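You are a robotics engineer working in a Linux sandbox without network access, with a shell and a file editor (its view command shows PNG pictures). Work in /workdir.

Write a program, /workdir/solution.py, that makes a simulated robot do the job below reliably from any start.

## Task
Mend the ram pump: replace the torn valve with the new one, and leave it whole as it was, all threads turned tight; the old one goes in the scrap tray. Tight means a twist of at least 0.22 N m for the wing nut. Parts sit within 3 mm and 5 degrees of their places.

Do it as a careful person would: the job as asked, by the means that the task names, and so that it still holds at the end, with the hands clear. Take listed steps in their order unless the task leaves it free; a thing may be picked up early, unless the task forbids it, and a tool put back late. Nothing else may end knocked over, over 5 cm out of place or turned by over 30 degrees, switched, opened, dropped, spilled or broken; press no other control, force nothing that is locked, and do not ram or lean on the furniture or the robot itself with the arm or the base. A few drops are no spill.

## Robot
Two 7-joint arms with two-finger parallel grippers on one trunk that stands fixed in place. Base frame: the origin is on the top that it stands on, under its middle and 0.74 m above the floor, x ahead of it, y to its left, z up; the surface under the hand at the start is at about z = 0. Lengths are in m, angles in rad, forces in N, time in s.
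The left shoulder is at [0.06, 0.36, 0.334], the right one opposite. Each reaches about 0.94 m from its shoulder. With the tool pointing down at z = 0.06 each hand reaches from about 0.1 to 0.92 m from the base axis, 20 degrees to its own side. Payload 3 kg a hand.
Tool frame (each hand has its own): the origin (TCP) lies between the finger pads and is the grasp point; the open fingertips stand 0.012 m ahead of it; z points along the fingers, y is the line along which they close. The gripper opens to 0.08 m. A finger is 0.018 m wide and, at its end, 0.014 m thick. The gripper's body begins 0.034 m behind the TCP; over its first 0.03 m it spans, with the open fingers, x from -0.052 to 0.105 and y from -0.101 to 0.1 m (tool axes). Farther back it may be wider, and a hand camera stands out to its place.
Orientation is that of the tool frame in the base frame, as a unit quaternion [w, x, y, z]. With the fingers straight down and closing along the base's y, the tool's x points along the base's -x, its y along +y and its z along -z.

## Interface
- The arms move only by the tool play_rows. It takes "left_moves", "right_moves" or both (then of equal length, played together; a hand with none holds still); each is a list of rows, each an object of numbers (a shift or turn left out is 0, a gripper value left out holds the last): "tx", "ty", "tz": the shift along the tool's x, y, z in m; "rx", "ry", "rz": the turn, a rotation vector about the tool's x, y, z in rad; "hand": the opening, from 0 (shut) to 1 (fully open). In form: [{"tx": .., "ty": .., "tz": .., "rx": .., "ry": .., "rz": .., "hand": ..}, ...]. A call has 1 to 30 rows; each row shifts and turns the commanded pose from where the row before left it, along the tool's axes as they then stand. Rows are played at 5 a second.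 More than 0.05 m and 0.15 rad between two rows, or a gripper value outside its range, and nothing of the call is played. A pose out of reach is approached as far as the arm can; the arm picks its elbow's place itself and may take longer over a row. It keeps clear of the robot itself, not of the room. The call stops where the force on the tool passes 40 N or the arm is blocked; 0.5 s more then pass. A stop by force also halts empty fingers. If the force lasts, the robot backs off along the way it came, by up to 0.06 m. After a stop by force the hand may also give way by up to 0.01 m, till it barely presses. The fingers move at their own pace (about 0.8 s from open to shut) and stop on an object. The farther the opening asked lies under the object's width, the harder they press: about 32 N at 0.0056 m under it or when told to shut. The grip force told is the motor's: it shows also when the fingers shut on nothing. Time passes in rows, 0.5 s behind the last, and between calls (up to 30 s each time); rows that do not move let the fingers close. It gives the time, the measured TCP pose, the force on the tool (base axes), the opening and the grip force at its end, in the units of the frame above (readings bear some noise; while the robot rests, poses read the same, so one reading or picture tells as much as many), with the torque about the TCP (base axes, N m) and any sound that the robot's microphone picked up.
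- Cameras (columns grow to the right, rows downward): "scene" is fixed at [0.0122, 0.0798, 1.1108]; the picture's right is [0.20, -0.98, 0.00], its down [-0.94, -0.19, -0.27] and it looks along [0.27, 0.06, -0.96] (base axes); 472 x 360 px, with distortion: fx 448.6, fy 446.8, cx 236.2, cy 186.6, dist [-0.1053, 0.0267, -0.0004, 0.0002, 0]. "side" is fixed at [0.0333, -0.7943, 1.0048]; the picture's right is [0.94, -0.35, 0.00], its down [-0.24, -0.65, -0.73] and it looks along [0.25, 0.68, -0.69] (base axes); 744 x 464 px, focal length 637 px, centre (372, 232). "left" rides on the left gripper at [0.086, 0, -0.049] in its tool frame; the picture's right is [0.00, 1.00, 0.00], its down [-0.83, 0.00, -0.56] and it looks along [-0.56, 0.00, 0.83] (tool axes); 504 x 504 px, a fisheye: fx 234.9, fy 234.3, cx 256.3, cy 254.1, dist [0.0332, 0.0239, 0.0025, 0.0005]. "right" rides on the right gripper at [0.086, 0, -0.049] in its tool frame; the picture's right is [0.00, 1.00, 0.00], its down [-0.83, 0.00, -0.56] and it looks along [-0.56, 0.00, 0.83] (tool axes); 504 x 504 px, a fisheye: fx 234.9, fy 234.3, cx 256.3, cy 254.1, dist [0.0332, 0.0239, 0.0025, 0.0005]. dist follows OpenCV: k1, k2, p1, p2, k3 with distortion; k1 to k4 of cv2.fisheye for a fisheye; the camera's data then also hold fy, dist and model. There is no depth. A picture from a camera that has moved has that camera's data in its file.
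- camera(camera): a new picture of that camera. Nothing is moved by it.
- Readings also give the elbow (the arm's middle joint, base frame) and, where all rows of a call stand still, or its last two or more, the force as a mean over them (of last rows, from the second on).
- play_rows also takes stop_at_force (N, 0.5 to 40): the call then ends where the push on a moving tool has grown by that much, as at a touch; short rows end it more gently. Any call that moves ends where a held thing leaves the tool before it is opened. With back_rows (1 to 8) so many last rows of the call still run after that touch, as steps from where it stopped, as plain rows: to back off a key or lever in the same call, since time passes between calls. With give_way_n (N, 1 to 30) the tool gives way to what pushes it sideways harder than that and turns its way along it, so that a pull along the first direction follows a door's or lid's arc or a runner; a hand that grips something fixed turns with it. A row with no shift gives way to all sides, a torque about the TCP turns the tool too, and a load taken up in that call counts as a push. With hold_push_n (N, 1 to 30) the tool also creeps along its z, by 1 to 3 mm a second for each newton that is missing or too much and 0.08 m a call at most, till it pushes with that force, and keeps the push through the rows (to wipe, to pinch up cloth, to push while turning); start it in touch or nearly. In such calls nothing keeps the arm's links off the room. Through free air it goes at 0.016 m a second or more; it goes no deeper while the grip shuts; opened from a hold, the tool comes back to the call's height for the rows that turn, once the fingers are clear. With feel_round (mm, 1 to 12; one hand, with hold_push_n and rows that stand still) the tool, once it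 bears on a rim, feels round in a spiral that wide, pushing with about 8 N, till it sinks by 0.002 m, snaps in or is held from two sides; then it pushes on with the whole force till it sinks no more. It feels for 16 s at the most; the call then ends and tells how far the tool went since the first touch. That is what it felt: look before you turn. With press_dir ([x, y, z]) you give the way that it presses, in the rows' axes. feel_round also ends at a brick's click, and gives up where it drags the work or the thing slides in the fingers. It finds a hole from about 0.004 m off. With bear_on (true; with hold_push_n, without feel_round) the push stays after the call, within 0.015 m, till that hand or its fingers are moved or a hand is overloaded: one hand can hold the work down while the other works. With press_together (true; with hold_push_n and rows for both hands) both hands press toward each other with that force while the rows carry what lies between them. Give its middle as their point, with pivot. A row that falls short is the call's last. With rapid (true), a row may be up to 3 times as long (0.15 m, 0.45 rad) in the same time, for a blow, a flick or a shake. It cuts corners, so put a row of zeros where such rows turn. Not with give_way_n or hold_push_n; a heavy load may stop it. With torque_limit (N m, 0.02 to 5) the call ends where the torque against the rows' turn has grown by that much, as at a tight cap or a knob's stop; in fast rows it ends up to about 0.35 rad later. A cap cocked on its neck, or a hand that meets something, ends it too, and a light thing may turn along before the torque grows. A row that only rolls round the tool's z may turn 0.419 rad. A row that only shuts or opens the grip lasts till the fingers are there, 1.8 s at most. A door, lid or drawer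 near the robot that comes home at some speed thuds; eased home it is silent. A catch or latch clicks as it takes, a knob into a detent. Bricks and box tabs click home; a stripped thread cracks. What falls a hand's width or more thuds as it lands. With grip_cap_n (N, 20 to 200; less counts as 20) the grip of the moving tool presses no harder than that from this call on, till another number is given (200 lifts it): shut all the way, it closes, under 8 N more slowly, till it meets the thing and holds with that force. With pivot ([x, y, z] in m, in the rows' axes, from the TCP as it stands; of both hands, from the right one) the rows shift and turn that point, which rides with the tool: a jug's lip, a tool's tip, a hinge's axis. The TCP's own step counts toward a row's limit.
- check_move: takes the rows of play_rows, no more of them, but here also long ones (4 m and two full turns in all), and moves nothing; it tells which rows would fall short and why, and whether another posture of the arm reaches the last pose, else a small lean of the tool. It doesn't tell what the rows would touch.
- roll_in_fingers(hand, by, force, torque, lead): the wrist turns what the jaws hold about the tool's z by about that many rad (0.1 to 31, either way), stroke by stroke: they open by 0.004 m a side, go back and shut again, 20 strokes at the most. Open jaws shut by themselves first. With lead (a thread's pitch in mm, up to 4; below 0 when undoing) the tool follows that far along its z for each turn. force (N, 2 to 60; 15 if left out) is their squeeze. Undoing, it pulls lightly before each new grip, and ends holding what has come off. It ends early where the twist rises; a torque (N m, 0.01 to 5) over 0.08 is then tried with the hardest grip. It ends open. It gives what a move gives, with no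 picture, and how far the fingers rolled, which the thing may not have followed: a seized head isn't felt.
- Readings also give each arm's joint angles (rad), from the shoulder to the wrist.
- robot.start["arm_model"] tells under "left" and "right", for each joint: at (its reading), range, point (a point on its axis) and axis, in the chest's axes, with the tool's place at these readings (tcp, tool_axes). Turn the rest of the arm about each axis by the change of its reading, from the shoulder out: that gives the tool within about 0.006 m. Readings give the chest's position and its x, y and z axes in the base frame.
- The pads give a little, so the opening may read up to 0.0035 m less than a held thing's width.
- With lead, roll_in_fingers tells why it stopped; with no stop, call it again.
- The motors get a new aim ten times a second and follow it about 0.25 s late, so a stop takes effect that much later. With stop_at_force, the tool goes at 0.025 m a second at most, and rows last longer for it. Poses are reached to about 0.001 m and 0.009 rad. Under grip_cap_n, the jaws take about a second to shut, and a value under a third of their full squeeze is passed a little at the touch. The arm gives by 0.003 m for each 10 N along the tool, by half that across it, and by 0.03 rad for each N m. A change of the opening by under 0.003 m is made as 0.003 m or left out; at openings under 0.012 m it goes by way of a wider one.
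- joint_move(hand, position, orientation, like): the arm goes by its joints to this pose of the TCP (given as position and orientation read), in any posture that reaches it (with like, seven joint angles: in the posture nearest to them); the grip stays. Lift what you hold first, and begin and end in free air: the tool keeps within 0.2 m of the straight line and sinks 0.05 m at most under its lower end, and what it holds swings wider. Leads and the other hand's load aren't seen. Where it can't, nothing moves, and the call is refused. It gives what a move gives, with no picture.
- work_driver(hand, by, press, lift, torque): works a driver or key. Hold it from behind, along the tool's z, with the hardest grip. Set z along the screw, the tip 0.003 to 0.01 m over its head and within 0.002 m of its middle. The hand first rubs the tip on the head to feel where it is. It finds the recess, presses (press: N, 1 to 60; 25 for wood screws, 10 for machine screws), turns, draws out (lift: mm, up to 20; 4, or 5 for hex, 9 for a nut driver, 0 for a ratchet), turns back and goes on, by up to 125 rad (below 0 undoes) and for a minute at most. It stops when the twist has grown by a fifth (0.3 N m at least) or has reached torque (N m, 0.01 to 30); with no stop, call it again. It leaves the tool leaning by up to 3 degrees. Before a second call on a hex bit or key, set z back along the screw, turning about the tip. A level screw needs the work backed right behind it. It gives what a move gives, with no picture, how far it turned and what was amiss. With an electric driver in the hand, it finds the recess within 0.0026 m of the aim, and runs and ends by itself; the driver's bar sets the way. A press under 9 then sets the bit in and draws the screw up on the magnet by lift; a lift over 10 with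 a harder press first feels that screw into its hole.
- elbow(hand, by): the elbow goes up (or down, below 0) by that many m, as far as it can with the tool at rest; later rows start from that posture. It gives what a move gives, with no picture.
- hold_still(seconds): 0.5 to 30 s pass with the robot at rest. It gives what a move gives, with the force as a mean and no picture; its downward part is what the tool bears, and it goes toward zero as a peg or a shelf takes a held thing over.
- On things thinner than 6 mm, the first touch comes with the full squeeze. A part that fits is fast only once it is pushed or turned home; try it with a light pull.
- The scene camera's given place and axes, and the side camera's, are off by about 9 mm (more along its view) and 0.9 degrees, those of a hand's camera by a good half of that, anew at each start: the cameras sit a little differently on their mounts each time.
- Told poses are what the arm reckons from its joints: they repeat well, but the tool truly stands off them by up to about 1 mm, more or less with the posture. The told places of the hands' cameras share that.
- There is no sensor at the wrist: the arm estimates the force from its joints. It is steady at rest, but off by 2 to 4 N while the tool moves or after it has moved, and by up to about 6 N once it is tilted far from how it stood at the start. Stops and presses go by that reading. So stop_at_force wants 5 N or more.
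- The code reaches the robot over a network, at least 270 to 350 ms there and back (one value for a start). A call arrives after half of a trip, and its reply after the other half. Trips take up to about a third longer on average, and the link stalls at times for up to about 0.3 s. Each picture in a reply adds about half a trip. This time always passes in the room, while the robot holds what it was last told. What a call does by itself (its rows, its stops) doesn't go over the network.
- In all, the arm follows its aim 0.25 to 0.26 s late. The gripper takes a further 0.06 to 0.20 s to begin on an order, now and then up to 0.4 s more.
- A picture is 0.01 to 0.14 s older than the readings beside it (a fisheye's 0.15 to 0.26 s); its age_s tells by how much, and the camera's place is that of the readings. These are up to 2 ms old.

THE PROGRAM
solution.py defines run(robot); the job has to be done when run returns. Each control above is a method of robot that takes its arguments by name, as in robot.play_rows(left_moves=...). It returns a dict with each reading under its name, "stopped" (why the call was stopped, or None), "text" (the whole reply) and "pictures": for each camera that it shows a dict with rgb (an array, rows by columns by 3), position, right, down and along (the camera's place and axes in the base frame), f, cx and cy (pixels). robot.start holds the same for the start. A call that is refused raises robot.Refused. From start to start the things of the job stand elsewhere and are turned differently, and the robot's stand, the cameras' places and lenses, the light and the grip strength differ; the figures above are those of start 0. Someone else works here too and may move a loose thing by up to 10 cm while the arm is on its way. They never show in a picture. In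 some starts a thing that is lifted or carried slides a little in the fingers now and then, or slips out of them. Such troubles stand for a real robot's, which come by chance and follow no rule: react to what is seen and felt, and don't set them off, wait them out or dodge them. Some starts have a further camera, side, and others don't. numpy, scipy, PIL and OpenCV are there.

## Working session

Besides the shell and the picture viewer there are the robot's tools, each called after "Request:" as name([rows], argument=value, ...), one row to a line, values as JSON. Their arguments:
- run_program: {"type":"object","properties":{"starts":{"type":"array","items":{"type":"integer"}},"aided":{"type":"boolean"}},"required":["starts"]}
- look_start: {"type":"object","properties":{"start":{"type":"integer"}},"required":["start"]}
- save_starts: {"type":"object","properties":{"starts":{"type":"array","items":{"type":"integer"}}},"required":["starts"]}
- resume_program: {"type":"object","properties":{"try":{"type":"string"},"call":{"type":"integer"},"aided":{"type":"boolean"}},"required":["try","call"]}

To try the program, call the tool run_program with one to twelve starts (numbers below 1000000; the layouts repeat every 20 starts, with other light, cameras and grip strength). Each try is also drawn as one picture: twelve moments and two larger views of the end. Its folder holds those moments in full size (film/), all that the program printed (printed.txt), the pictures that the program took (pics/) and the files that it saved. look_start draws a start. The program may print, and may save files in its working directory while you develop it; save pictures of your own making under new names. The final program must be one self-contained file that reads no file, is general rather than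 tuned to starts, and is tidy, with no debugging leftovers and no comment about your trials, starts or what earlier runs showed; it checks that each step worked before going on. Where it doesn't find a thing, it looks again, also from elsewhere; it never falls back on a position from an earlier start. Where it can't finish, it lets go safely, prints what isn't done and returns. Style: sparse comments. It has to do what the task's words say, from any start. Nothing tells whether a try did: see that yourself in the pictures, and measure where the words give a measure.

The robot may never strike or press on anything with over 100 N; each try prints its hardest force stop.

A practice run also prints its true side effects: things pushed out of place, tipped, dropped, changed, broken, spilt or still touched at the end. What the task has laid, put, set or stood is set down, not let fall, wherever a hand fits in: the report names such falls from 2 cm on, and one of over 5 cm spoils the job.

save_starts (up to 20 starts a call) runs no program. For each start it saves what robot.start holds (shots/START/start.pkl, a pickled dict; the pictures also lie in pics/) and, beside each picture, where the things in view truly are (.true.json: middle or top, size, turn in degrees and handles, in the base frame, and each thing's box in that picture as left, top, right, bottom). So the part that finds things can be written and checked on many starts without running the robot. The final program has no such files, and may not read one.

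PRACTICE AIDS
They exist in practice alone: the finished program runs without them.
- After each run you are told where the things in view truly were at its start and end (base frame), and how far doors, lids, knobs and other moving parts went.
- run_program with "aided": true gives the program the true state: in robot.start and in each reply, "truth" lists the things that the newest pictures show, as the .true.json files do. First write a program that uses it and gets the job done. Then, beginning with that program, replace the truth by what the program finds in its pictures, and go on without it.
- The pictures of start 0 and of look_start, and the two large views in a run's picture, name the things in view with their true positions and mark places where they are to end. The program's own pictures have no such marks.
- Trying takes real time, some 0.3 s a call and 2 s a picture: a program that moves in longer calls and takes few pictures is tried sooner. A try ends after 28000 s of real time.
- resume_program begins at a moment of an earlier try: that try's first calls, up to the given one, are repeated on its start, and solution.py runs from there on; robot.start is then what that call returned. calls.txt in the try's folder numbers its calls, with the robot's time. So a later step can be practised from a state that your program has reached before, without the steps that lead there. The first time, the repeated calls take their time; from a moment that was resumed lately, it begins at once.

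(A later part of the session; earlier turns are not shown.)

```bash
cd /workdir && cat src/g_bench.py
```

```text
# ---------------------------------------------------------------- finding things and getting about

SURE = 0.42
SURVEY = (((0.32, -0.22, 0.42), 0), ((0.28, 0.08, 0.42), 0), ((0.40, 0.12, 0.42), 170), ((0.42, -0.20, 0.42), 170))
SURVEY_SHIFTS = ((0, 0, 0), (0.08, 0.05, 0.02), (0.03, -0.08, -0.03))
REST, MIDDLE = (0.36, 0.60, 0.50), (0.26, -0.04)
WALL, TALL = 0.43, 0.285
TRUNK = 0.14  # higher up, the arm itself keeps clear of the trunk
MARGINS = np.array([24, 18, 12, 6, 3]) * MM


class Bench:
    def __init__(self, robot):
        self.arm, self.idle = Arm(robot, 'right'), Arm(robot, 'left')
        self.nuts = [wing_nut(), wing_nut()]
        self.yoke = Part('yoke', YOKE, 'grey', (8, 40), [(13.5, 30, 50)], [(x, 0, 0) for x in (-56, -30, 30, 56)],
                         lead=21, across=0)
        self.dome = Part('air dome', DOME, 'red', (30, 50), [(92.5, 57.6, 80), (89, 57.6, 80)], [(0, 0, -25), (0, 0, -55)],
                         lead=6, rests=[(94, 0)], topple=20)
        self.torn, self.fresh = valve('torn valve', 'grey', False), valve('new valve', 'red', True)
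        self.tray = Part('scrap tray', TRAY, 'grey', (20, 60), across=0)
        self.parts = [self.torn, self.fresh, self.dome, self.yoke, *self.nuts]
        self.pump = self.fixed = self.first_views = None
        self.table, self.stocked = 0.0, False
        self.too_near = (apart(CELLS, self.arm.shoulder) < 0.3) | (apart(CELLS, self.idle.shoulder) < 0.25)
        self.chance = np.random.default_rng(0)

    @property
    def load(self):
        return next((part for part in self.parts if part.state == HELD), None)

    def known(self, but=None):
        return [part for part in self.parts if part is not but and part.state not in (LOST, HELD)]

    def screens(self, but):
        return [(CASTING, self.pump)] + [(part.shape, part.pose) for part in self.known(but)]

    def off_pump(self, P):
        """The distance from the pump's base plate."""
        return norm(np.maximum(abs(apply(inv(self.pump), P)[..., :2]) - PLATE.max(0)[:2] * MM, 0), axis=-1)

    def climb(self, height):
        """Takes the hand up to this height: on the spot if it can, else over the middle of the bench."""
        arm = self.arm
        above = shifted(arm.pose, max(height - arm.pose[2, 3], 0) * UP)
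        if arm.reaches(above) or self.fixed is None:
            arm.move(above)
        else:
            self.travel(frame((*MIDDLE, height), above[:3, :3]))

    def unwind(self):
        if self.arm.wound_up:
            with contextlib.suppress(Trouble):
                self.climb(NEUTRAL['position'][2])
            if self.arm.pose[2, 3] > 0.4:
                self.arm.go_neutral()

    def survey(self, shift):
        self.unwind()
        self.climb(0.36)
        views = []
        for p, yaw in SURVEY:
            self.arm.move(tool_at(np.add(p, shift), yaw * DEG))
            views.append(self.arm.look())
        return views

    def circle(self, p, height):
        """Views of a place from four sides, from this height or as near as there is room."""
        arm, room, views = self.arm, self.room(), []
        self.unwind()
        p = p + (p - arm.shoulder) * max(0.31 / apart(p, arm.shoulder) - 1, 0)
        p[0] = np.clip(p[0], 0.18, self.pump[0, 3] + WALL - 0.14)
        side = 1 if arm.split(arm.pose)[6] > arm.easy_yaw(arm.pose[:3, 3]) else -1
        for turn in (120, 40, -40, -120):
            T = tool_at((*p[:2], height), arm.easy_yaw(p) + side * turn * DEG)
            T[2, 3] = max(height, self.headroom(T, room))
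            poses = self.route(T, room)
            if poses:
                self.follow(poses)
                views.append(arm.look())
        return views

    def find_pump(self):
        arm = self.arm
        self.idle.move(tool_at(self.idle.pose[:3, 3] + 0.03 * UP, 0), tool_at(REST, 0))
        for shift in SURVEY_SHIFTS:
            views = self.survey(shift)
            self.first_views = self.first_views or views[:]
            find_fingers(views)
            calibrate(views)
            red = share(views, 'red', CELLS[:, :, None] + np.arange(0.09, 0.175, 0.02)[:, None] * UP).mean(2)
            red = ndimage.gaussian_filter(red, 4)
            if red.max() < 0.3:
                continue
            spot = CELLS[np.unravel_index(red.argmax(), red.shape)]
            for z, yaw, opening in ((0.38, 75, 0.08), (0.27, 75, 0.04), (0.27, -15, 0.02), (0.27, -105, 0.06), (0.38, -105, 0.08)):
                arm.move(tool_at(spot + z * UP, arm.easy_yaw(spot) + yaw * DEG))
                arm.grip(opening)
                views.append(arm.look())
            close = views[-4:-1]
            pump, _ = search(close, PUMP, [frame(spot, a * UP) for a in np.arange(0, 180, 4) * DEG], grid(2, 16, 16, 0),
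                             lambda T: refine(close, PUMP, T, (4, 4, 3, 0, 0, 3)), blur=3, tries=2)
            pump = calibrate(views, calibrate(views, pump))
            if match(close, PUMP, pump)[0] > SURE:
                self.pump = max((pump, pump @ spin(np.pi)), key=lambda T: match(views, CASTING, T, [(PUMP, T)], blur=1)[0])
                self.table = pump[2, 3]
                return views
        raise Stuck('the pump was not found')

    def take_stock(self):
        views = self.find_pump()
        places = [(0, SEAT_Z), (0, SEAT_Z), (0, SEAT_Z), (0, YOKE_Z), (STUD_X, NUT_Z), (-STUD_X, NUT_Z)]
        for part, (x, z) in zip(self.parts, places):
            part.home = self.pump @ frame((x * MM, 0, z * MM))
            if part is not self.fresh:
                part.pose, part.state = part.home, SEATED
        self.chart(views)
        for part in (self.fresh, self.tray):
            views = views + self.hunt(part, views)
        self.chart(views)
        self.stocked = True

    def locate(self, part, views, p):
        """Searches round p for the part in any attitude."""
        screens = self.screens(part)
        shifts = grid(2, 18, 18, 0) if part.small else grid(3, 33, 33, 0)
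        if self.off_pump(p) < part.radius:
            shifts = np.vstack([shifts, shifts + PLATE[:, 2].max() * MM * UP])

        def best(poses, shifts):
            return search(views, part.shape, poses, shifts, lambda T: refine(views, part.shape, T, (3, 3, 3, 4, 4, 4), screens),
                          screens, blur=1.5 if part.small else 3, tries=6)
        T, support = best(part.resting(p), shifts)
        if part is self.yoke:
            # Its long sides match as well when it lies farther along them.
            T, support = max((T, support), best([T], grid(1.5, 60, 0, 0) @ T[:3, :3].T), key=lambda pair: pair[1])
        if tilt(T) < 6 * DEG and T[2, 3] < self.table + 2.5 * MM:
            T = refine(views, part.shape, frame((*T[:2, 3], self.table), heading(T) * UP), (2, 2, 0, 0, 0, 2), screens)
        taken = any(other.shape is part.shape and norm((other.pose - T)[:3, 3]) < 0.012 for other in self.known(part))
        return T if support > SURE and not taken else None

    def seen_on_pump(self, part):
        """Looks whether the part is on its pin, ring or studs, home or not."""
        views, screens = self.circle(part.home[:3, 3], 0.25), self.screens(part)
        turns = range(0, 180, 10) if part in self.nuts else [0]
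        T, support = search(views, part.shape, [part.home @ spin(a * DEG) for a in turns], grid(1, 3, 3, 16) + 0.015 * UP,
                            lambda T: refine(views, part.shape, T, (1, 1, 2, 2, 2, 3), screens), screens, blur=1)
        if support > SURE:
            home = norm((T - part.home)[:3, 3]) < 1.5 * MM and tilt(T) < 3 * DEG
            part.pose, part.state = T, SEATED if home else PERCHED
        return support > SURE

    def leads(self, part, views):
        """Places where a thing may be: near where it was, where the bench has changed, where its colour shows."""
        height, radius = part.patch
        P, screens = CELLS + height * UP, self.screens(part) + [(PUMP, self.pump)]
        within = (CELLS[..., 0] < self.pump[0, 3] + WALL) & (CELLS[..., 1] > -0.52) & (apart(CELLS, self.arm.shoulder) < 0.88)
        within &= (self.off_pump(CELLS) > 0.02) | (part is not self.tray)
        for base in (self.arm.shoulder, self.idle.shoulder):
            within &= apart(CELLS, base - [0.06, 0, 0]) > 0.15

        def best(votes, n):
            return [p + self.table * UP for p in patches(votes * within, radius)[:n]]
        if views is None:
            here = self.arm.pose[:3, 3]
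            place, part.last_place = part.last_place, None
            if place is not None:
                yield place
            if self.load is not None:
                yield from best(share(self.circle(here, 0.18), part.tint, P, screens) * (apart(CELLS, here) < 0.2), 2)
            views = self.survey(SURVEY_SHIFTS[0])
            self.rechart(views)
            near = np.exp(-(apart(CELLS, self.pump[:3, 3] if place is None else place) / 0.25) ** 2)
            yield from best(change(views, self.first_views, P, screens) * (self.fixed < TALL) * (1 + near) / 2, 5)
            if part.home is not None:
                yield part.home[:3, 3]
        yield from best(share(views, part.tint, P, screens), 4)
        for shift in SURVEY_SHIFTS[1:]:
            yield from best(share(self.survey(shift), part.tint, P, screens), 4)

    def hunt(self, part, views=None):
        """Finds a thing, beginning with the given views. Returns close views of it."""
        if views is None and part.home is not None and self.off_pump(self.arm.pose[:3, 3]) < 0.03 and self.seen_on_pump(part):
            return []
        for p in self.leads(part, views):
            close = self.circle(p, p[2] + 0.14)
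            part.pose = self.locate(part, close, p) if close else None
            if part.pose is not None:
                part.state = ASTRAY
                return close
        raise Stuck(f'the {part.name} was not found')

    def confirm(self, part, views):
        """Checks that a thing lies about where it should, and corrects its place."""
        screens = self.screens(part) + ([(self.load.shape, views[-1].tool @ self.load.held)] if self.load else [])
        T, support = search(views, part.shape, [part.pose], grid(1, 6, 6, 0),
                            lambda T: refine(views, part.shape, T, (2, 2, 0, 0, 0, 3), screens), screens, blur=1, tries=2)
        if support < SURE:
            part.lose(foot(part.points()))
            raise Trouble(f'the {part.name} is not where it should be')
        part.pose = T

    def standing(self, views):
        """The cells and the height of each thing that stands about besides those of the job."""
        heights = carve(views)
        heights[(self.off_pump(CELLS) < 0.05) | (CELLS[..., 0] > self.pump[0, 3] + WALL - 0.08) | (CELLS[..., 1] < -0.5)] = 0
        for part in (*self.known(), self.tray):
            if part.pose is not None:
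                heights[distance(footprint(part.points())) < 0.018] = 0
        for base in (self.arm.shoulder, self.idle.shoulder):
            heights[apart(CELLS, base) < 0.15] = 0
        labels, count = ndimage.label(heights > 0.04)
        return [(labels == k + 1, heights[labels == k + 1].max()) for k in range(count)]

    def chart(self, views):
        """Maps what stays put. Thin or pale tops do not show, so things count as tall, and wide ones as taller still."""
        layers = [(CELLS[..., 0] > self.pump[0, 3] + WALL) * 1.0, relief([PLATE, *CASTING.solids], self.pump)]
        grey = share(views, 'grey', CELLS + 0.02 * UP)
        for blob, height in self.standing(views):
            (x, y), radius = cv2.minEnclosingCircle(CELLS[blob][:, :2].astype(np.float32))
            shadow = x < self.pump[0, 3] and height < 0.14 and grey[blob].mean() > 0.5
            if x < 0.08:
                layers.append(TRUNK * footprint(CELLS[blob]))
            elif not shadow:
                layers.append(TALL * footprint(CELLS[blob]) if radius > 0.06 else 0.19 * (apart(CELLS, (x, y, 0)) < radius))
        self.fixed = np.max(layers, axis=0)

    def rechart(self, views):
        """A falling part may have pushed a tall thing aside."""
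        for blob, _ in self.standing(views):
            if self.fixed[blob].max() == TALL:
                self.fixed[footprint(CELLS[blob])] = TALL

    def room(self, but=None):
        layers = [self.fixed] + [relief(part.shape.solids, part.pose) for part in self.known(but)]
        if self.tray.pose is not None:
            rim = footprint(self.tray.points())
            layers.append((rim ^ ndimage.binary_erosion(rim, iterations=3)) * self.tray.points()[:, 2].max())
        heights = np.max(layers, axis=0)
        return Room(np.where(heights > 0, heights, self.table), self.arm.shoulder)

    def headroom(self, T, room):
        """The height from which on the hand, turned as in T, passes freely with its load."""
        outline = self.arm.outline(T, self.arm.width)
        lowest = self.load.points(T @ self.load.held) if self.load else outline[0]
        return T[2, 3] + max(room.hand_lack(outline, 0.018) + 0.01, room.lack(lowest, 0.009) + 0.012,
                             self.table + 0.035 - lowest[:, 2].min())

    def open_way(self, goal, room):
        """A way over open bench; the hand does not turn over the pump or near a shoulder."""
        arm, here = self.arm, self.arm.pose
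        spots = np.vstack([room.way(here[:3, 3], goal[:3, 3], self.too_near)[1:-1], goal[:3, 3]])
        a, b = arm.split(here), arm.split(goal)
        gone = np.cumsum(0.01 + (self.off_pump(spots) > 0.04) * ~self.too_near[cell(spots)])
        return [arm.join(np.r_[spot, (a + t * (b - a))[3:]]) for spot, t in zip(spots, gone / gone[-1])]

    def route(self, goal, room, *then):
        """A low way to the goal that the arm can follow, or None. A load rather takes the open way."""
        here, ways = self.arm.pose, [[goal]]
        cramped = self.too_near[cell(np.linspace(here[:3, 3], goal[:3, 3], 20))].any()
        if apart(here[:3, 3], goal[:3, 3]) > 0.08:
            ways.insert(0 if self.load or cramped else 1, self.open_way(goal, room))
        if cramped:
            ways.append([frame((*MIDDLE, 0), T[:3, :3]) for T in (here, goal)] + [goal])
        for way in ways:
            poses = self.arm.path(here, way, 0.04)
            need = ndimage.maximum_filter1d([self.headroom(T, room) for T in poses], 3)
            need[[0, -1]] = np.maximum(need[[0, -1]], [here[2, 3], goal[2, 3]])
            z = np.minimum(np.maximum.accumulate(need), np.maximum.accumulate(need[::-1])[::-1])
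            poses = [shifted(T, (h - T[2, 3]) * UP) for T, h in zip(poses, z)] + [goal]
            if self.arm.reaches(*poses, *then):
                return poses
        return None

    def follow(self, poses, within=2 * MM):
        if poses is None:
            raise Trouble('the arm finds no way')
        first, *across, last = poses
        if self.arm.miss(first) > 2 * MM:
            self.arm.move(first)
        self.arm.move(*across)
        if self.arm.miss(last) > within:
            self.arm.move(last, step=0.025, within=within)

    def travel(self, goal, within=2 * MM):
        self.follow(self.route(goal, self.room()), within)

    def choose(self, options, part, tries=120, accept=lambda option: True, slack=0.5 * MM):
        """The best option for which there is room and which the arm reaches, or None. Mishaps shuffle the order."""
        arm, room, rated = self.arm, self.room(part), []
        for option in options:
            T = option.pose
            x = arm.split(T)
            twist = abs(x[6] - arm.easy_yaw(x[:3]))
            stroke = -0.1 * T[:3, 2] if option.stroke is None else option.stroke
            outline = [P + np.array([0, 0.15, 0.4, 0.7, 1])[:, None, None] * stroke for P in arm.outline(T, option.grip.opening)]
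            lack = room.hand_lack(outline, MARGINS[-1])
            if twist < 150 * DEG and lack < slack:
                margin = next((m for m in MARGINS if room.hand_lack(outline, m) < 0.5 * MM), -2 * lack)
                gaps = (norm(outline[2].mean(1) - arm.shoulder, axis=1).min() - 0.24,
                        apart(outline[2], self.idle.shoulder).min() - 0.24, apart(outline[1], self.idle.shoulder).min() - 0.11)
                cost = 60 * (MARGINS[0] - margin) - 40 * np.minimum(gaps, 0).sum() + norm(x[3:6]) + 0.05 * twist ** 2
                rated.append((cost + option.drawback + self.chance.uniform(0, 0.4 * part.mishaps), option, shifted(T, stroke)))
        for _, option, end in sorted(rated, key=lambda entry: entry[0])[:tries]:
            if accept(option) and self.route(option.pose, room, end):
                return option
        return None
```

```bash
cd /workdir && cat src/h_job.py
```

```text
# ---------------------------------------------------------------- the job

LEAD = 1.25 * MM / (2 * np.pi)
TIGHT = 0.6
GOOD = 2
YAWS = np.arange(0, 360, 15) * DEG
AIMS = np.array([(0, 0, 0), (-1.5, 0, 0), (1.5, 0, 0), (-3, 0, 0), (0, 1.5, 0), (0, -1.5, 0)]) * MM
LEANS = np.array([0, 15, -15, 30, -24, 42, 52]) * DEG


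def tips_at(p, yaw, lean):
    """The tool pose whose fingertips reach down to p."""
    return tool_at(p + (12 * np.cos(lean) + 9 * abs(np.sin(lean))) * MM * UP, yaw, lean)


class Job(Bench):
    scrapped = tight = False

    # ---- taking things

    def holding(self, part):
        return self.arm.width > 0.4 * part.grip.span and self.arm.read('grip_force') > 2

    def check_hold(self, part):
        """Measures how the part lies in the fingers, and whether that is straight enough to fit it."""
        view = self.arm.look()
        if not self.holding(part):
            raise Trouble(f'the {part.name} is not in the hand')
        shape, tool = part.shape, view.tool
        if part.soft:
            squash = inv(part.held[:3, :3]) @ np.diag([1, min(1, view.width / part.grip.span), 1]) @ part.held[:3, :3]
            shape = Shape([c @ squash for c in shape.solids], [(c @ squash, n) for c, n in shape.lines])
        T = refine([view], shape, tool @ part.held, (0.2, 0.5, 0.3, 0.1, 0.3, 0.1), about=tool)
        support = match([view], shape, T)[0]
        pitched = [tool @ frame(turn=(0, a * DEG, 0)) @ part.held for a in range(-48, 49, 8)]
        # In one picture a slide along the fingers looks much like a shift across them, and is far likelier.
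        for across, gain in ((0, 0.03), (9, 0.1)):
            slid, better = search([view], shape, pitched, (grid(1.5, across, 0, 12) + 0.006 * UP) @ tool[:3, :3].T,
                                  lambda T: refine([view], shape, T, (0.2 + across / 7, 0.3, 1.5, 0.3, 3, 1), about=tool))
            alike = norm((slid - T)[:3, 3]) < 1.8 * MM and tilt(inv(T) @ slid) < 4 * DEG
            if better > max(support + gain + 0.05 * alike, SURE):
                T, support = slid, better
        if support > SURE:
            part.held = inv(tool) @ T
        off = apply(part.held, part.grips[0].height * UP)
        part.straight = (support > SURE and part.grip is part.grips[0] and tilt(DOWN @ part.held) < 3 * DEG
                         and abs(off[0]) < 3 * MM and abs(off[2]) < 5 * MM)

    def close_on(self, part):
        """Shuts the fingers. Only the part's own standing grip has a sure width."""
        arm, span = self.arm, part.grip.span
        proper = part.grip is part.grips[0]
        arm.grip(0)
        if not (0.55 * span if proper else 4 * MM) < arm.width < span + 4 * MM:
            raise Trouble(f'the fingers missed the {part.name}')
        if not proper:
            part.grip = part.grip._replace(span=arm.width)

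    def take(self, part):
        part.held, part.state, part.fittings = inv(self.arm.pose) @ part.pose, HELD, 0
        part.held[1, 3] = -part.grip.height * part.held[1, 2]

    def grasp(self, part, T):
        if self.arm.touch(T, 8, 3 * MM) and self.arm.miss(T) > 2 * MM:
            raise Trouble(f'the fingers met something at the {part.name}')
        self.arm.move(T, within=0.4 * MM)
        self.close_on(part)

    def pump_yaw(self, part):
        """The hand's yaw for this part: clear of the studs, and easy on the wrist."""
        if part in self.nuts:
            return self.arm.easy_yaw(part.home[:3, 3]) + 90 * DEG
        yaw = heading(self.pump) - (0 if part is self.yoke else 35 * DEG)
        easy = self.arm.easy_yaw(self.pump[:3, 3])
        return easy + wrap(yaw - easy, np.pi)

    def take_off(self, part):
        arm, part.grip = self.arm, part.grips[0]
        if part in self.nuts:
            self.unscrew(part)
        else:
            T = tool_at(apply(part.pose, part.grip.height * UP), self.pump_yaw(part))
            arm.grip(part.grip.opening)
            self.travel(shifted(T, 0.035 * UP), within=0.5 * MM)
            self.grasp(part, T)
        self.take(part)
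        arm.rise(part.lead + 0.012, step=0.005)
        self.check_hold(part)

    def holds(self, part, pose):
        """Ways to grip the part squarely, as it stands or lies. Those that get the job on have a drawback under GOOD."""
        axis, lying = pose[:3, 2], tilt(pose) > 35 * DEG
        grip, points = part.grips[-1]._replace() if lying else part.grips[0], part.points(pose)
        ground = max(points[:, 2].min(), self.table) + 1.3 * MM
        if abs(axis[2]) < np.cos(35 * DEG):
            yaws = np.arctan2(axis[1], axis[0]) + np.array([0, np.pi])
        else:
            yaws = YAWS if part.across is None else heading(pose) + part.across * DEG + np.array([0, np.pi])
        for yaw, lean, slide in itertools.product(yaws, LEANS, part.slides):
            contact = apply(pose, grip.height * UP + slide)
            T = tips_at(np.r_[contact[:2], max(contact[2] - 0.012, ground)], yaw, lean)
            held, inside = inv(T) @ pose, apply(inv(T), points)
            if inside[abs(inside[:, 0] - 0.03) < 0.08, 2].min() < -0.0325:
                continue
            if lying:
                # The hand can lean farther with its camera up than down to stand the part up.
                most = (LEANS.max() if held[0, 2] > 0 else -LEANS.min()) + (0 if part.small else 20 * DEG)
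                left = max(tilt(DOWN @ held) - most, 0)
                drawback = 2 * left if left < part.topple else GOOD + 2 * max(left - part.rests[0, 0] + 15 * DEG, 0)
            else:
                drawback = 0 if part.last_hold is None else 0.4 * min(norm(rotvec(inv(held) @ part.last_hold)), 1)
                drawback += GOOD * (lean != 0)
            yield Option(T, grip, drawback + GOOD * slide.any())

    def good_hold(self, part, pose, tries):
        return self.choose([option for option in self.holds(part, pose) if option.drawback < GOOD], part, tries)

    def pinches(self, part):
        """Ways to get a small part between the fingers anyhow."""
        points, height = part.points(), 7 * MM
        for yaw, lean, lift in itertools.product(YAWS, LEANS, (1.3 * MM, 6 * MM)):
            across, middle = np.array([-np.sin(yaw), np.cos(yaw), 0]), apply(part.pose, height * UP)
            reach = (points - middle) @ across
            middle += across * (reach.max() + reach.min()) / 2
            T = tips_at(np.r_[middle[:2], max(points[:, 2].min(), self.table) + lift], yaw, lean)
            yield Option(T, Grip(height, np.ptp(reach), np.ptp(reach) + 0.01), GOOD + 1 + 150 * lift)

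    def pick_up(self, part):
        arm, views = self.arm, []
        option = (self.good_hold(part, part.pose, 20)
                  or self.choose([*self.holds(part, part.pose), *(self.pinches(part) if part.small else ())], part))
        part.misses += 1
        if option is None or part.misses % 4 == 0:
            return self.drag(part)
        hold, part.grip = inv(part.pose) @ option.pose, option.grip
        arm.grip(part.grip.opening)
        self.travel(option.pose @ frame((0, 0, -0.1)))
        for back in (0.1, 0.045):
            arm.move(part.pose @ hold @ frame((0, 0, -back)))
            views.append(arm.look())
            self.confirm(part, views)
        self.grasp(part, part.pose @ hold)
        self.take(part)
        arm.rise(0.025, step=0.005)
        self.check_hold(part)
        part.misses = 0

    def drags(self, part, out):
        """Ways to set the shut fingers on the part and draw it in this direction."""
        points = part.points()
        middle = foot(points)
        if part is self.dome:
            spots = middle + np.outer((0.6, 0.3, 0), out) * min(((points - middle) @ out).min(), 0)
        else:
            spots = middle + part.slides @ part.pose[:3, :3].T
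        for spot in spots:
            spot[2] = points[apart(points, spot) < apart(points, spot).min() + 0.008, 2].max()
            ahead = (spot - middle) @ out
            drawback = 15 * ahead if part is self.dome else 5 * abs(ahead - 0.02)
            for yaw, lean, roll in itertools.product(YAWS, LEANS, (0, -20 * DEG, 20 * DEG)):
                T = tool_at(spot, yaw, lean) @ frame(turn=(roll, 0, 0))
                tips = apply(T, finger_points(0))
                T = shifted(T, spot - foot(tips[tips[:, 2] < tips[:, 2].min() + 0.1 * MM]))
                for length in (0.07, 0.03):
                    yield Option(T, Grip(0, 0, 0), drawback + abs(roll) - 30 * length, length * out)

    def drag(self, part):
        """Draws a part toward the open with the fingertips."""
        arm, room, points = self.arm, self.room(part), part.points()
        part.mishaps += 1
        middle = foot(points)
        costs = room.ways(next(self.parking(part, middle))[0], self.too_near)[0]
        outs = sorted((spin(yaw)[:3, 0] for yaw in YAWS[::2]), key=lambda out: costs[apart(NODES, middle + 0.07 * out).argmin()])
        ground = room.heights[cell(points)].mean()
        outs = [out for out in outs if room.heights[cell(points + 0.03 * out)].mean() < ground + MM][:5] or outs[:1]
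        # The map errs on the safe side, so in a tight corner the hand may feel its way a little past it.
        options = (self.choose(self.drags(part, out), part, 30, slack=slack) for slack in (0.5 * MM, 0.025) for out in outs)
        option = next(filter(None, options), None)
        if option is None or part.misses > 12:
            raise Stuck(f'the hand cannot get at the {part.name}')
        arm.grip(0)
        self.travel(shifted(option.pose, 0.035 * UP))
        part.lose(np.r_[(middle + option.stroke)[:2], self.table])
        arm.touch(shifted(option.pose, -0.012 * UP), 6, 1.5 * MM)
        rows = arm.rows(arm.path(arm.pose, [shifted(arm.pose, option.stroke)], 3 * MM))
        arm.play(rows, hold_push_n=7, press_dir=list(-arm.pose[2, :3]))
        arm.rise(0.04)
        arm.grip(FULL_OPENING)

    # ---- putting things down

    def upright(self, part, place, yaw):
        """The tool pose that stands the held part at this place with the hand at this yaw."""
        T = tool_at((0, 0, 0), yaw)
        T = frame(turn=swing((T @ part.held)[:3, 2], UP)) @ T
        return shifted(T, place - (T @ part.held)[:3, 3])

    def underside(self, part, T):
        low = foot(part.points(T @ part.held))
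        low[2] = min(low[2], apply(T, finger_points(self.arm.width))[:, 2].min())
        return low

    def stances(self, part, place):
        """Tool poses that bring the held part down on this place."""
        for yaw in YAWS:
            for T in [self.upright(part, place, yaw)] + [tool_at(place, yaw, lean) for lean in LEANS]:
                yield shifted(T, place - self.underside(part, T))

    def parking(self, part, start):
        """Free places with room for the hand and an open way to them, each with its cost."""
        room, others = self.room(part), [p for p in (*self.known(part), self.tray) if p.pose is not None and not p.on_pump]
        heights = room.heights.copy()
        if self.tray in others:
            heights[footprint(self.tray.points())] = 0.028
        for larger, height in ((self.dome, 0.124), (self.yoke, 0.01)):
            if larger is part:
                break
            if larger.on_pump:
                heights[apart(CELLS, next(self.parking(larger, self.pump[:3, 3]))[0]) < min(larger.radius, 0.05)] = height
        reach, (x, y, _) = apart(NODES, self.arm.shoulder), NODES.T
        lacks = [want - distance(heights > height)[cell(P)] for want, height, P in
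                 ((min(part.radius + 0.035, 0.09), 0.006, NODES), (0.09, 0.04, NODES), (0.135, 0.14, room.wrists))]
        lack = np.max(lacks + [0.13 - apart(NODES, other.pose[:3, 3]) for other in others if part is self.dome], axis=0)
        cost = 80 * lack.clip(0) + 6 * (lack + 0.04).clip(0) + 0.25 * room.ways(start, self.too_near)[0] + self.off_pump(NODES)
        cost[(reach < 0.33) | (reach > 0.78) | (x < 0.17) | (y < -0.42) | self.too_near[cell(NODES)]] = np.inf
        for _ in range(4):
            place = NODES[cost.argmin()]
            yield place + self.table * UP, cost.min()
            cost[apart(NODES, place) < 0.1] = np.inf

    def let_go(self, part, state):
        part.pose, part.last_hold, part.held, part.state = self.arm.pose @ part.held, part.held, None, state
        self.arm.grip(part.grip.opening)

    def set_down(self, part, goal):
        arm, ground = self.arm, self.underside(part, goal)[2]
        self.check_hold(part)
        goal = shifted(goal, (ground - self.underside(part, goal)[2]) * UP)
        arm.touch(shifted(goal, 4 * MM * UP), 6, 3 * MM)
        for _ in range(2):
            arm.touch(shifted(goal, -0.008 * UP), 6, MM)
            if self.underside(part, arm.pose)[2] < ground + 3 * MM:
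                break
        self.let_go(part, ASTRAY)
        arm.back_off(0.05)
        part.pose = frame((*part.pose[:2, 3], ground), heading(part.pose) * UP)

    def park(self, part):
        """Sets the part down where it can be gripped well; what cannot be brought upright is laid on its side."""
        def stands(T):
            return tilt(T @ part.held) < part.topple

        def drawback(T):
            angle = tilt(T @ part.held)
            return 6 * angle if stands(T) else 8 + 6 * abs(angle - part.rests[0, 0])

        def sound(option):
            pose = option.pose @ part.held
            if stands(option.pose):
                pose = frame((*pose[:2, 3], self.table), heading(pose) * UP)
            return part.straight and tilt(option.pose @ DOWN) < 3 * DEG or self.good_hold(part, pose, 3)
        options = [Option(T, part.grip, drawback(T) + cost) for place, cost in self.parking(part, self.arm.pose[:3, 3])
                   for T in self.stances(part, place)]
        option = self.choose(options, part, accept=sound) or self.choose(options, part)
        if option is None:
            raise Trouble(f'there is no place for the {part.name}')
        upright = stands(option.pose)
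        self.travel(shifted(option.pose, 0.03 * UP))
        self.set_down(part, option.pose)
        if upright:
            self.confirm(part, [self.arm.look()])
            part.state, part.mishaps = PARKED, 0
        else:
            part.lose(part.pose[:3, 3])

    def discard(self, part):
        tray = self.tray
        if tray.state == LOST:
            self.hunt(tray)
        option = self.choose([Option(T, part.grip, 4 * abs(x)) for x in (0, -0.025, 0.025)
                              for T in self.stances(part, apply(tray.pose, (x, 0, 0.004)))], part)
        if option is None:
            raise Trouble('there is no room for the hand at the scrap tray')
        hold = inv(tray.pose) @ option.pose
        for height in (0.07, 0.04):
            self.travel(shifted(tray.pose @ hold, height * UP))
            self.confirm(tray, [self.arm.look()])
        self.set_down(part, tray.pose @ hold)
        place = part.pose[:3, 3]
        part.pose = self.locate(part, [self.arm.look(), *self.circle(place, 0.12)], place)
        if part.pose is None or (abs(apply(inv(tray.pose), foot(part.points()))) > [0.055, 0.04, 0.01]).any():
            part.lose(place)
            raise Trouble(f'the {part.name} is not in the tray')
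        self.scrapped = True

    def lower_home(self, part):
        """Brings the held part onto its pin, ring or studs, as far down as it slides. Each try aims a little differently."""
        arm, aim = self.arm, frame(AIMS[part.tries % len(AIMS)])
        place = part.home[:3, 3] + (7.5 * MM * UP if part in self.nuts else 0)

        def goal(height):
            return self.upright(part, place + height * UP, self.pump_yaw(part)) @ aim

        def short():
            return arm.pose[2, 3] - goal(0)[2, 3]
        self.travel(goal(part.lead + 0.012), within=0.5 * MM)
        self.check_hold(part)
        if not part.straight:
            raise Trouble(f'the {part.name} has slid in the fingers')
        part.tries += 1
        arm.move(goal(part.lead + 0.003), within=0.25 * MM)
        touched = arm.touch(goal(-0.006), 7, 1.5 * MM)
        if short() > 1.5 * MM:
            arm.play([{}] * 5, hold_push_n=8, feel_round=3)
        self.check_hold(part)
        if not touched or short() > (1.8 if part in self.nuts else 2.5) * MM:
            raise Trouble(f'the {part.name} did not go home')

    def fit(self, part):
        part.fittings += 1
        if not part.straight or part.fittings > 2:
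            return self.park(part)
        self.lower_home(part)
        if part in self.nuts:
            return self.screw(part)
        self.let_go(part, PERCHED)
        self.arm.rise(0.04, step=0.02)
        self.seen_in_place(part, [self.arm.look()])

    def seen_in_place(self, part, views):
        part.pose = part.home
        self.confirm(part, views)
        if apart(part.pose[:3, 3], part.home[:3, 3]) > 2.5 * MM:
            part.lose()
            raise Trouble(f'the {part.name} is off its place')
        part.pose, part.state, part.mishaps = part.home, SEATED, 0

    # ---- the wing nuts

    def see_nut(self, nut, spread=15):
        """Measures the turn of a nut on its stud, and returns its height. Its pose keeps a running mean of that."""
        view = self.arm.look()
        for reach in (spread, 90):
            T, support = search([view], NUT, [nut.pose @ spin(a * DEG) for a in range(-reach, reach + 1, 5)], grid(0.5, 0, 0, 2),
                                lambda T: refine([view], NUT, T, (0.1, 0.1, 1, 0, 0, 4)), blur=1, tries=2)
            if support > SURE:
                break
        else:
            nut.lose()
            raise Trouble('a wing nut is not on its stud')
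        z = nut.pose[2, 3] + LEAD * wrap(heading(T) - heading(nut.pose), np.pi)
        nut.pose = frame((*nut.home[:2, 3], z + 0.2 * (T[2, 3] - z)), heading(T) * UP)
        return T[2, 3] - nut.home[2, 3]

    def roll(self, angle, pace=0.4):
        n = int(abs(angle) / pace) + 1
        return [dict(rz=float(-angle / n))] * n

    def face_nut(self, nut, way, across):
        """Turns the open hand to a yaw from which it can turn the nut this way; returns how far it can."""
        arm = self.arm
        easy = arm.easy_yaw(nut.home[:3, 3])
        yaw = easy - way * 65 * DEG + wrap(heading(nut.pose) + across - easy + way * 65 * DEG, np.pi)
        if abs(yaw - arm.split(arm.pose)[6]) > 8 * DEG:
            arm.must(self.roll(yaw - arm.split(arm.pose)[6]))
        arm.move(tool_at(nut.pose[:3, 3] + nut.grip.height * UP, yaw), within=0.8 * MM)
        return easy + way * 90 * DEG - yaw

    def stroke(self, nut, way):
        turn = self.face_nut(nut, way, 90 * DEG)
        self.close_on(nut)
        self.turn_held(nut, turn)

    def turn_held(self, nut, turn, press=0.0):
        self.arm.must([dict(tz=float(press - LEAD * turn / 2))] + self.roll(turn))
        nut.pose = shifted(nut.pose @ spin(turn), LEAD * turn * UP)

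    def is_free(self):
        z = self.arm.pose[2, 3]
        self.arm.must([dict(tz=-3 * MM)])
        return self.arm.pose[2, 3] - z > 1.6 * MM

    def wrench(self, nut, turn, torque):
        """Turns the nut by its hub; where that slips, the wings bear on the fingers. Tells whether the torque came up."""
        arm, way = self.arm, np.sign(turn)
        room = self.face_nut(nut, way, 0)
        arm.grip(0)
        if abs(arm.width - 0.016) > 3 * MM:
            raise Trouble('the fingers missed a wing nut')
        start = arm.split(arm.pose)[6]
        stopped = arm.play(self.roll(way * min(abs(turn), abs(room)), 0.11), torque_limit=torque)
        turned = arm.split(arm.pose)[6] - start
        nut.pose = shifted(nut.pose @ spin(turned), LEAD * turned * UP)
        arm.grip(nut.grip.opening)
        self.face_nut(nut, way, 90 * DEG)
        return 'torque' in (stopped or '')

    def reach_nut(self, nut):
        arm, nut.grip = self.arm, nut.grips[0]
        arm.grip(nut.grip.opening)
        easy = arm.easy_yaw(nut.home[:3, 3])
        self.travel(tool_at(nut.home[:3, 3] + 0.06 * UP, easy + wrap(heading(nut.pose) + 90 * DEG - easy, np.pi)))
        height = self.see_nut(nut, 90)
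        arm.move(tool_at(nut.pose[:3, 3] + nut.grip.height * UP, arm.split(arm.pose)[6]), step=0.015)
        return height

    def unscrew(self, nut):
        nut.state, self.tight = PERCHED, False
        if self.reach_nut(nut) < 1 * MM:
            self.wrench(nut, 90 * DEG, 2.5 * TIGHT)
            self.see_nut(nut, 45)
        for _ in range(24):
            self.face_nut(nut, 1, 90 * DEG)
            height = self.see_nut(nut)
            self.stroke(nut, 1)
            held = inv(self.arm.pose) @ nut.pose
            if height > 4.5 * MM and self.is_free():
                nut.pose = self.arm.pose @ held
                return
            self.arm.grip(nut.grip.opening)
        raise Trouble('a wing nut does not come off')

    def screw(self, nut):
        nut.pose = self.arm.pose @ nut.held
        self.turn_held(nut, -np.pi, 0.5 * MM)
        if self.is_free():
            raise Trouble('a wing nut did not take the thread')
        nut.held, nut.state = None, PERCHED
        for _ in range(24):
            self.arm.grip(nut.grip.opening)
            self.face_nut(nut, -1, 90 * DEG)
            if self.see_nut(nut) < 1 * MM:
                nut.state = SEATED
                return
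            self.stroke(nut, -1)
        raise Trouble('a wing nut does not run down')

    def tighten(self):
        """Turns the nuts by turns, keeping the yoke level, until each has twice over stood the torque."""
        pair, tight = sorted(self.nuts, key=lambda nut: -nut.pose[2, 3]), []
        for nut, other in (pair, pair[::-1]) * 10:
            self.reach_nut(nut)
            ahead = (nut.pose - other.pose)[2, 3] / LEAD
            tight.append(self.wrench(nut, -max(ahead, 0) - 50 * DEG, TIGHT))
            if self.see_nut(nut, 45) > 2 * MM:
                nut.state = PERCHED
                raise Trouble('a wing nut has jammed')
            if tight[-4:] == [True] * 4:
                self.tight = True
                return
        raise Trouble('the wing nuts do not come tight')

    # ---- the whole of it

    def due(self):
        """The part to be dealt with next and what to do with it; whatever belongs above it is parked first."""
        part = next((part for part in self.parts[1:] if part.state != SEATED), None) if self.scrapped else self.torn
        if part is not None and part not in self.nuts:
            for above in self.parts[:max(1, self.parts.index(part)):-1]:
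                if above.state != PARKED:
                    return above, self.park
        return part, self.discard if part is self.torn else self.fit

    def retrieve(self, part):
        """Finds a lost part. One that stands well to hand may stay where it is."""
        self.hunt(part)
        if part is self.yoke and self.dome.on_pump and not part.on_pump and not self.seen_on_pump(self.dome):
            self.dome.lose()
        if part.state == ASTRAY and tilt(part.pose) < 3 * DEG and self.good_hold(part, part.pose, 3):
            part.state = PARKED

    def advance(self):
        """Takes the next step; tells whether the job is done."""
        part, deliver = self.due()
        lost = [other for other in self.parts if other.state == LOST]
        if not self.stocked:
            self.take_stock()
        elif self.load:
            (deliver if self.load is part else self.park)(self.load)
        elif lost:
            self.retrieve(lost[0])
        elif part:
            self.unwind()
            (self.take_off if part.on_pump else self.pick_up)(part)
        elif not self.tight:
            self.tighten()
        else:
            views = self.circle(self.pump[:3, 3], 0.27)
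            self.seen_in_place(self.dome, views)
            self.seen_in_place(self.yoke, views)
            return True
        return False

    def recover(self):
        """After a mishap: keeps a part that is still in the hand, else backs away to look at things anew."""
        arm, part = self.arm, self.load or self.due()[0]
        if part is not None:
            part.mishaps += 1
            if part.state == HELD and self.holding(part) and not arm.touch(shifted(arm.pose, 0.03 * UP), 15):
                self.unwind()
                return self.check_hold(part)
            if part.state != LOST:
                place = np.r_[(arm.pose if part.state == HELD else part.pose)[:2, 3], self.table]
                part.lose(place if part.state in (ASTRAY, PARKED) or self.off_pump(place) > 0 else None)
        arm.grip(max(arm.width, part.grip.opening if part and part.grip else 0.056))
        with contextlib.suppress(Trouble):
            arm.back_off(0.04)

    def mend(self):
        step, mishaps = self.advance, 0
        for _ in range(160):
            try:
                if step():
                    return
                step = self.advance
            except Trouble as trouble:
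                print('Trying again:', trouble)
                step, mishaps = self.recover, mishaps + 1
                if mishaps > 40:
                    break
        raise Stuck('too much keeps going wrong')

    def give_up(self):
        try:
            if self.load:
                self.park(self.load)
            self.climb(0.3)
        except (Trouble, Stuck) as trouble:
            print('While letting go:', trouble)
        if not self.scrapped:
            print('Not done: the torn valve is not in the scrap tray')
        for part in self.parts[1:]:
            if part.state != SEATED:
                print(f'Not done: the {part.name} is {part.state}, not in its place')
        if not self.tight:
            print('Not done: the wing nuts are not tightened')


def run(robot):
    job = Job(robot)
    try:
        job.mend()
        print('The pump is mended.')
    except (Trouble, Stuck) as trouble:
        print('Giving up:', trouble)
        job.give_up()
```

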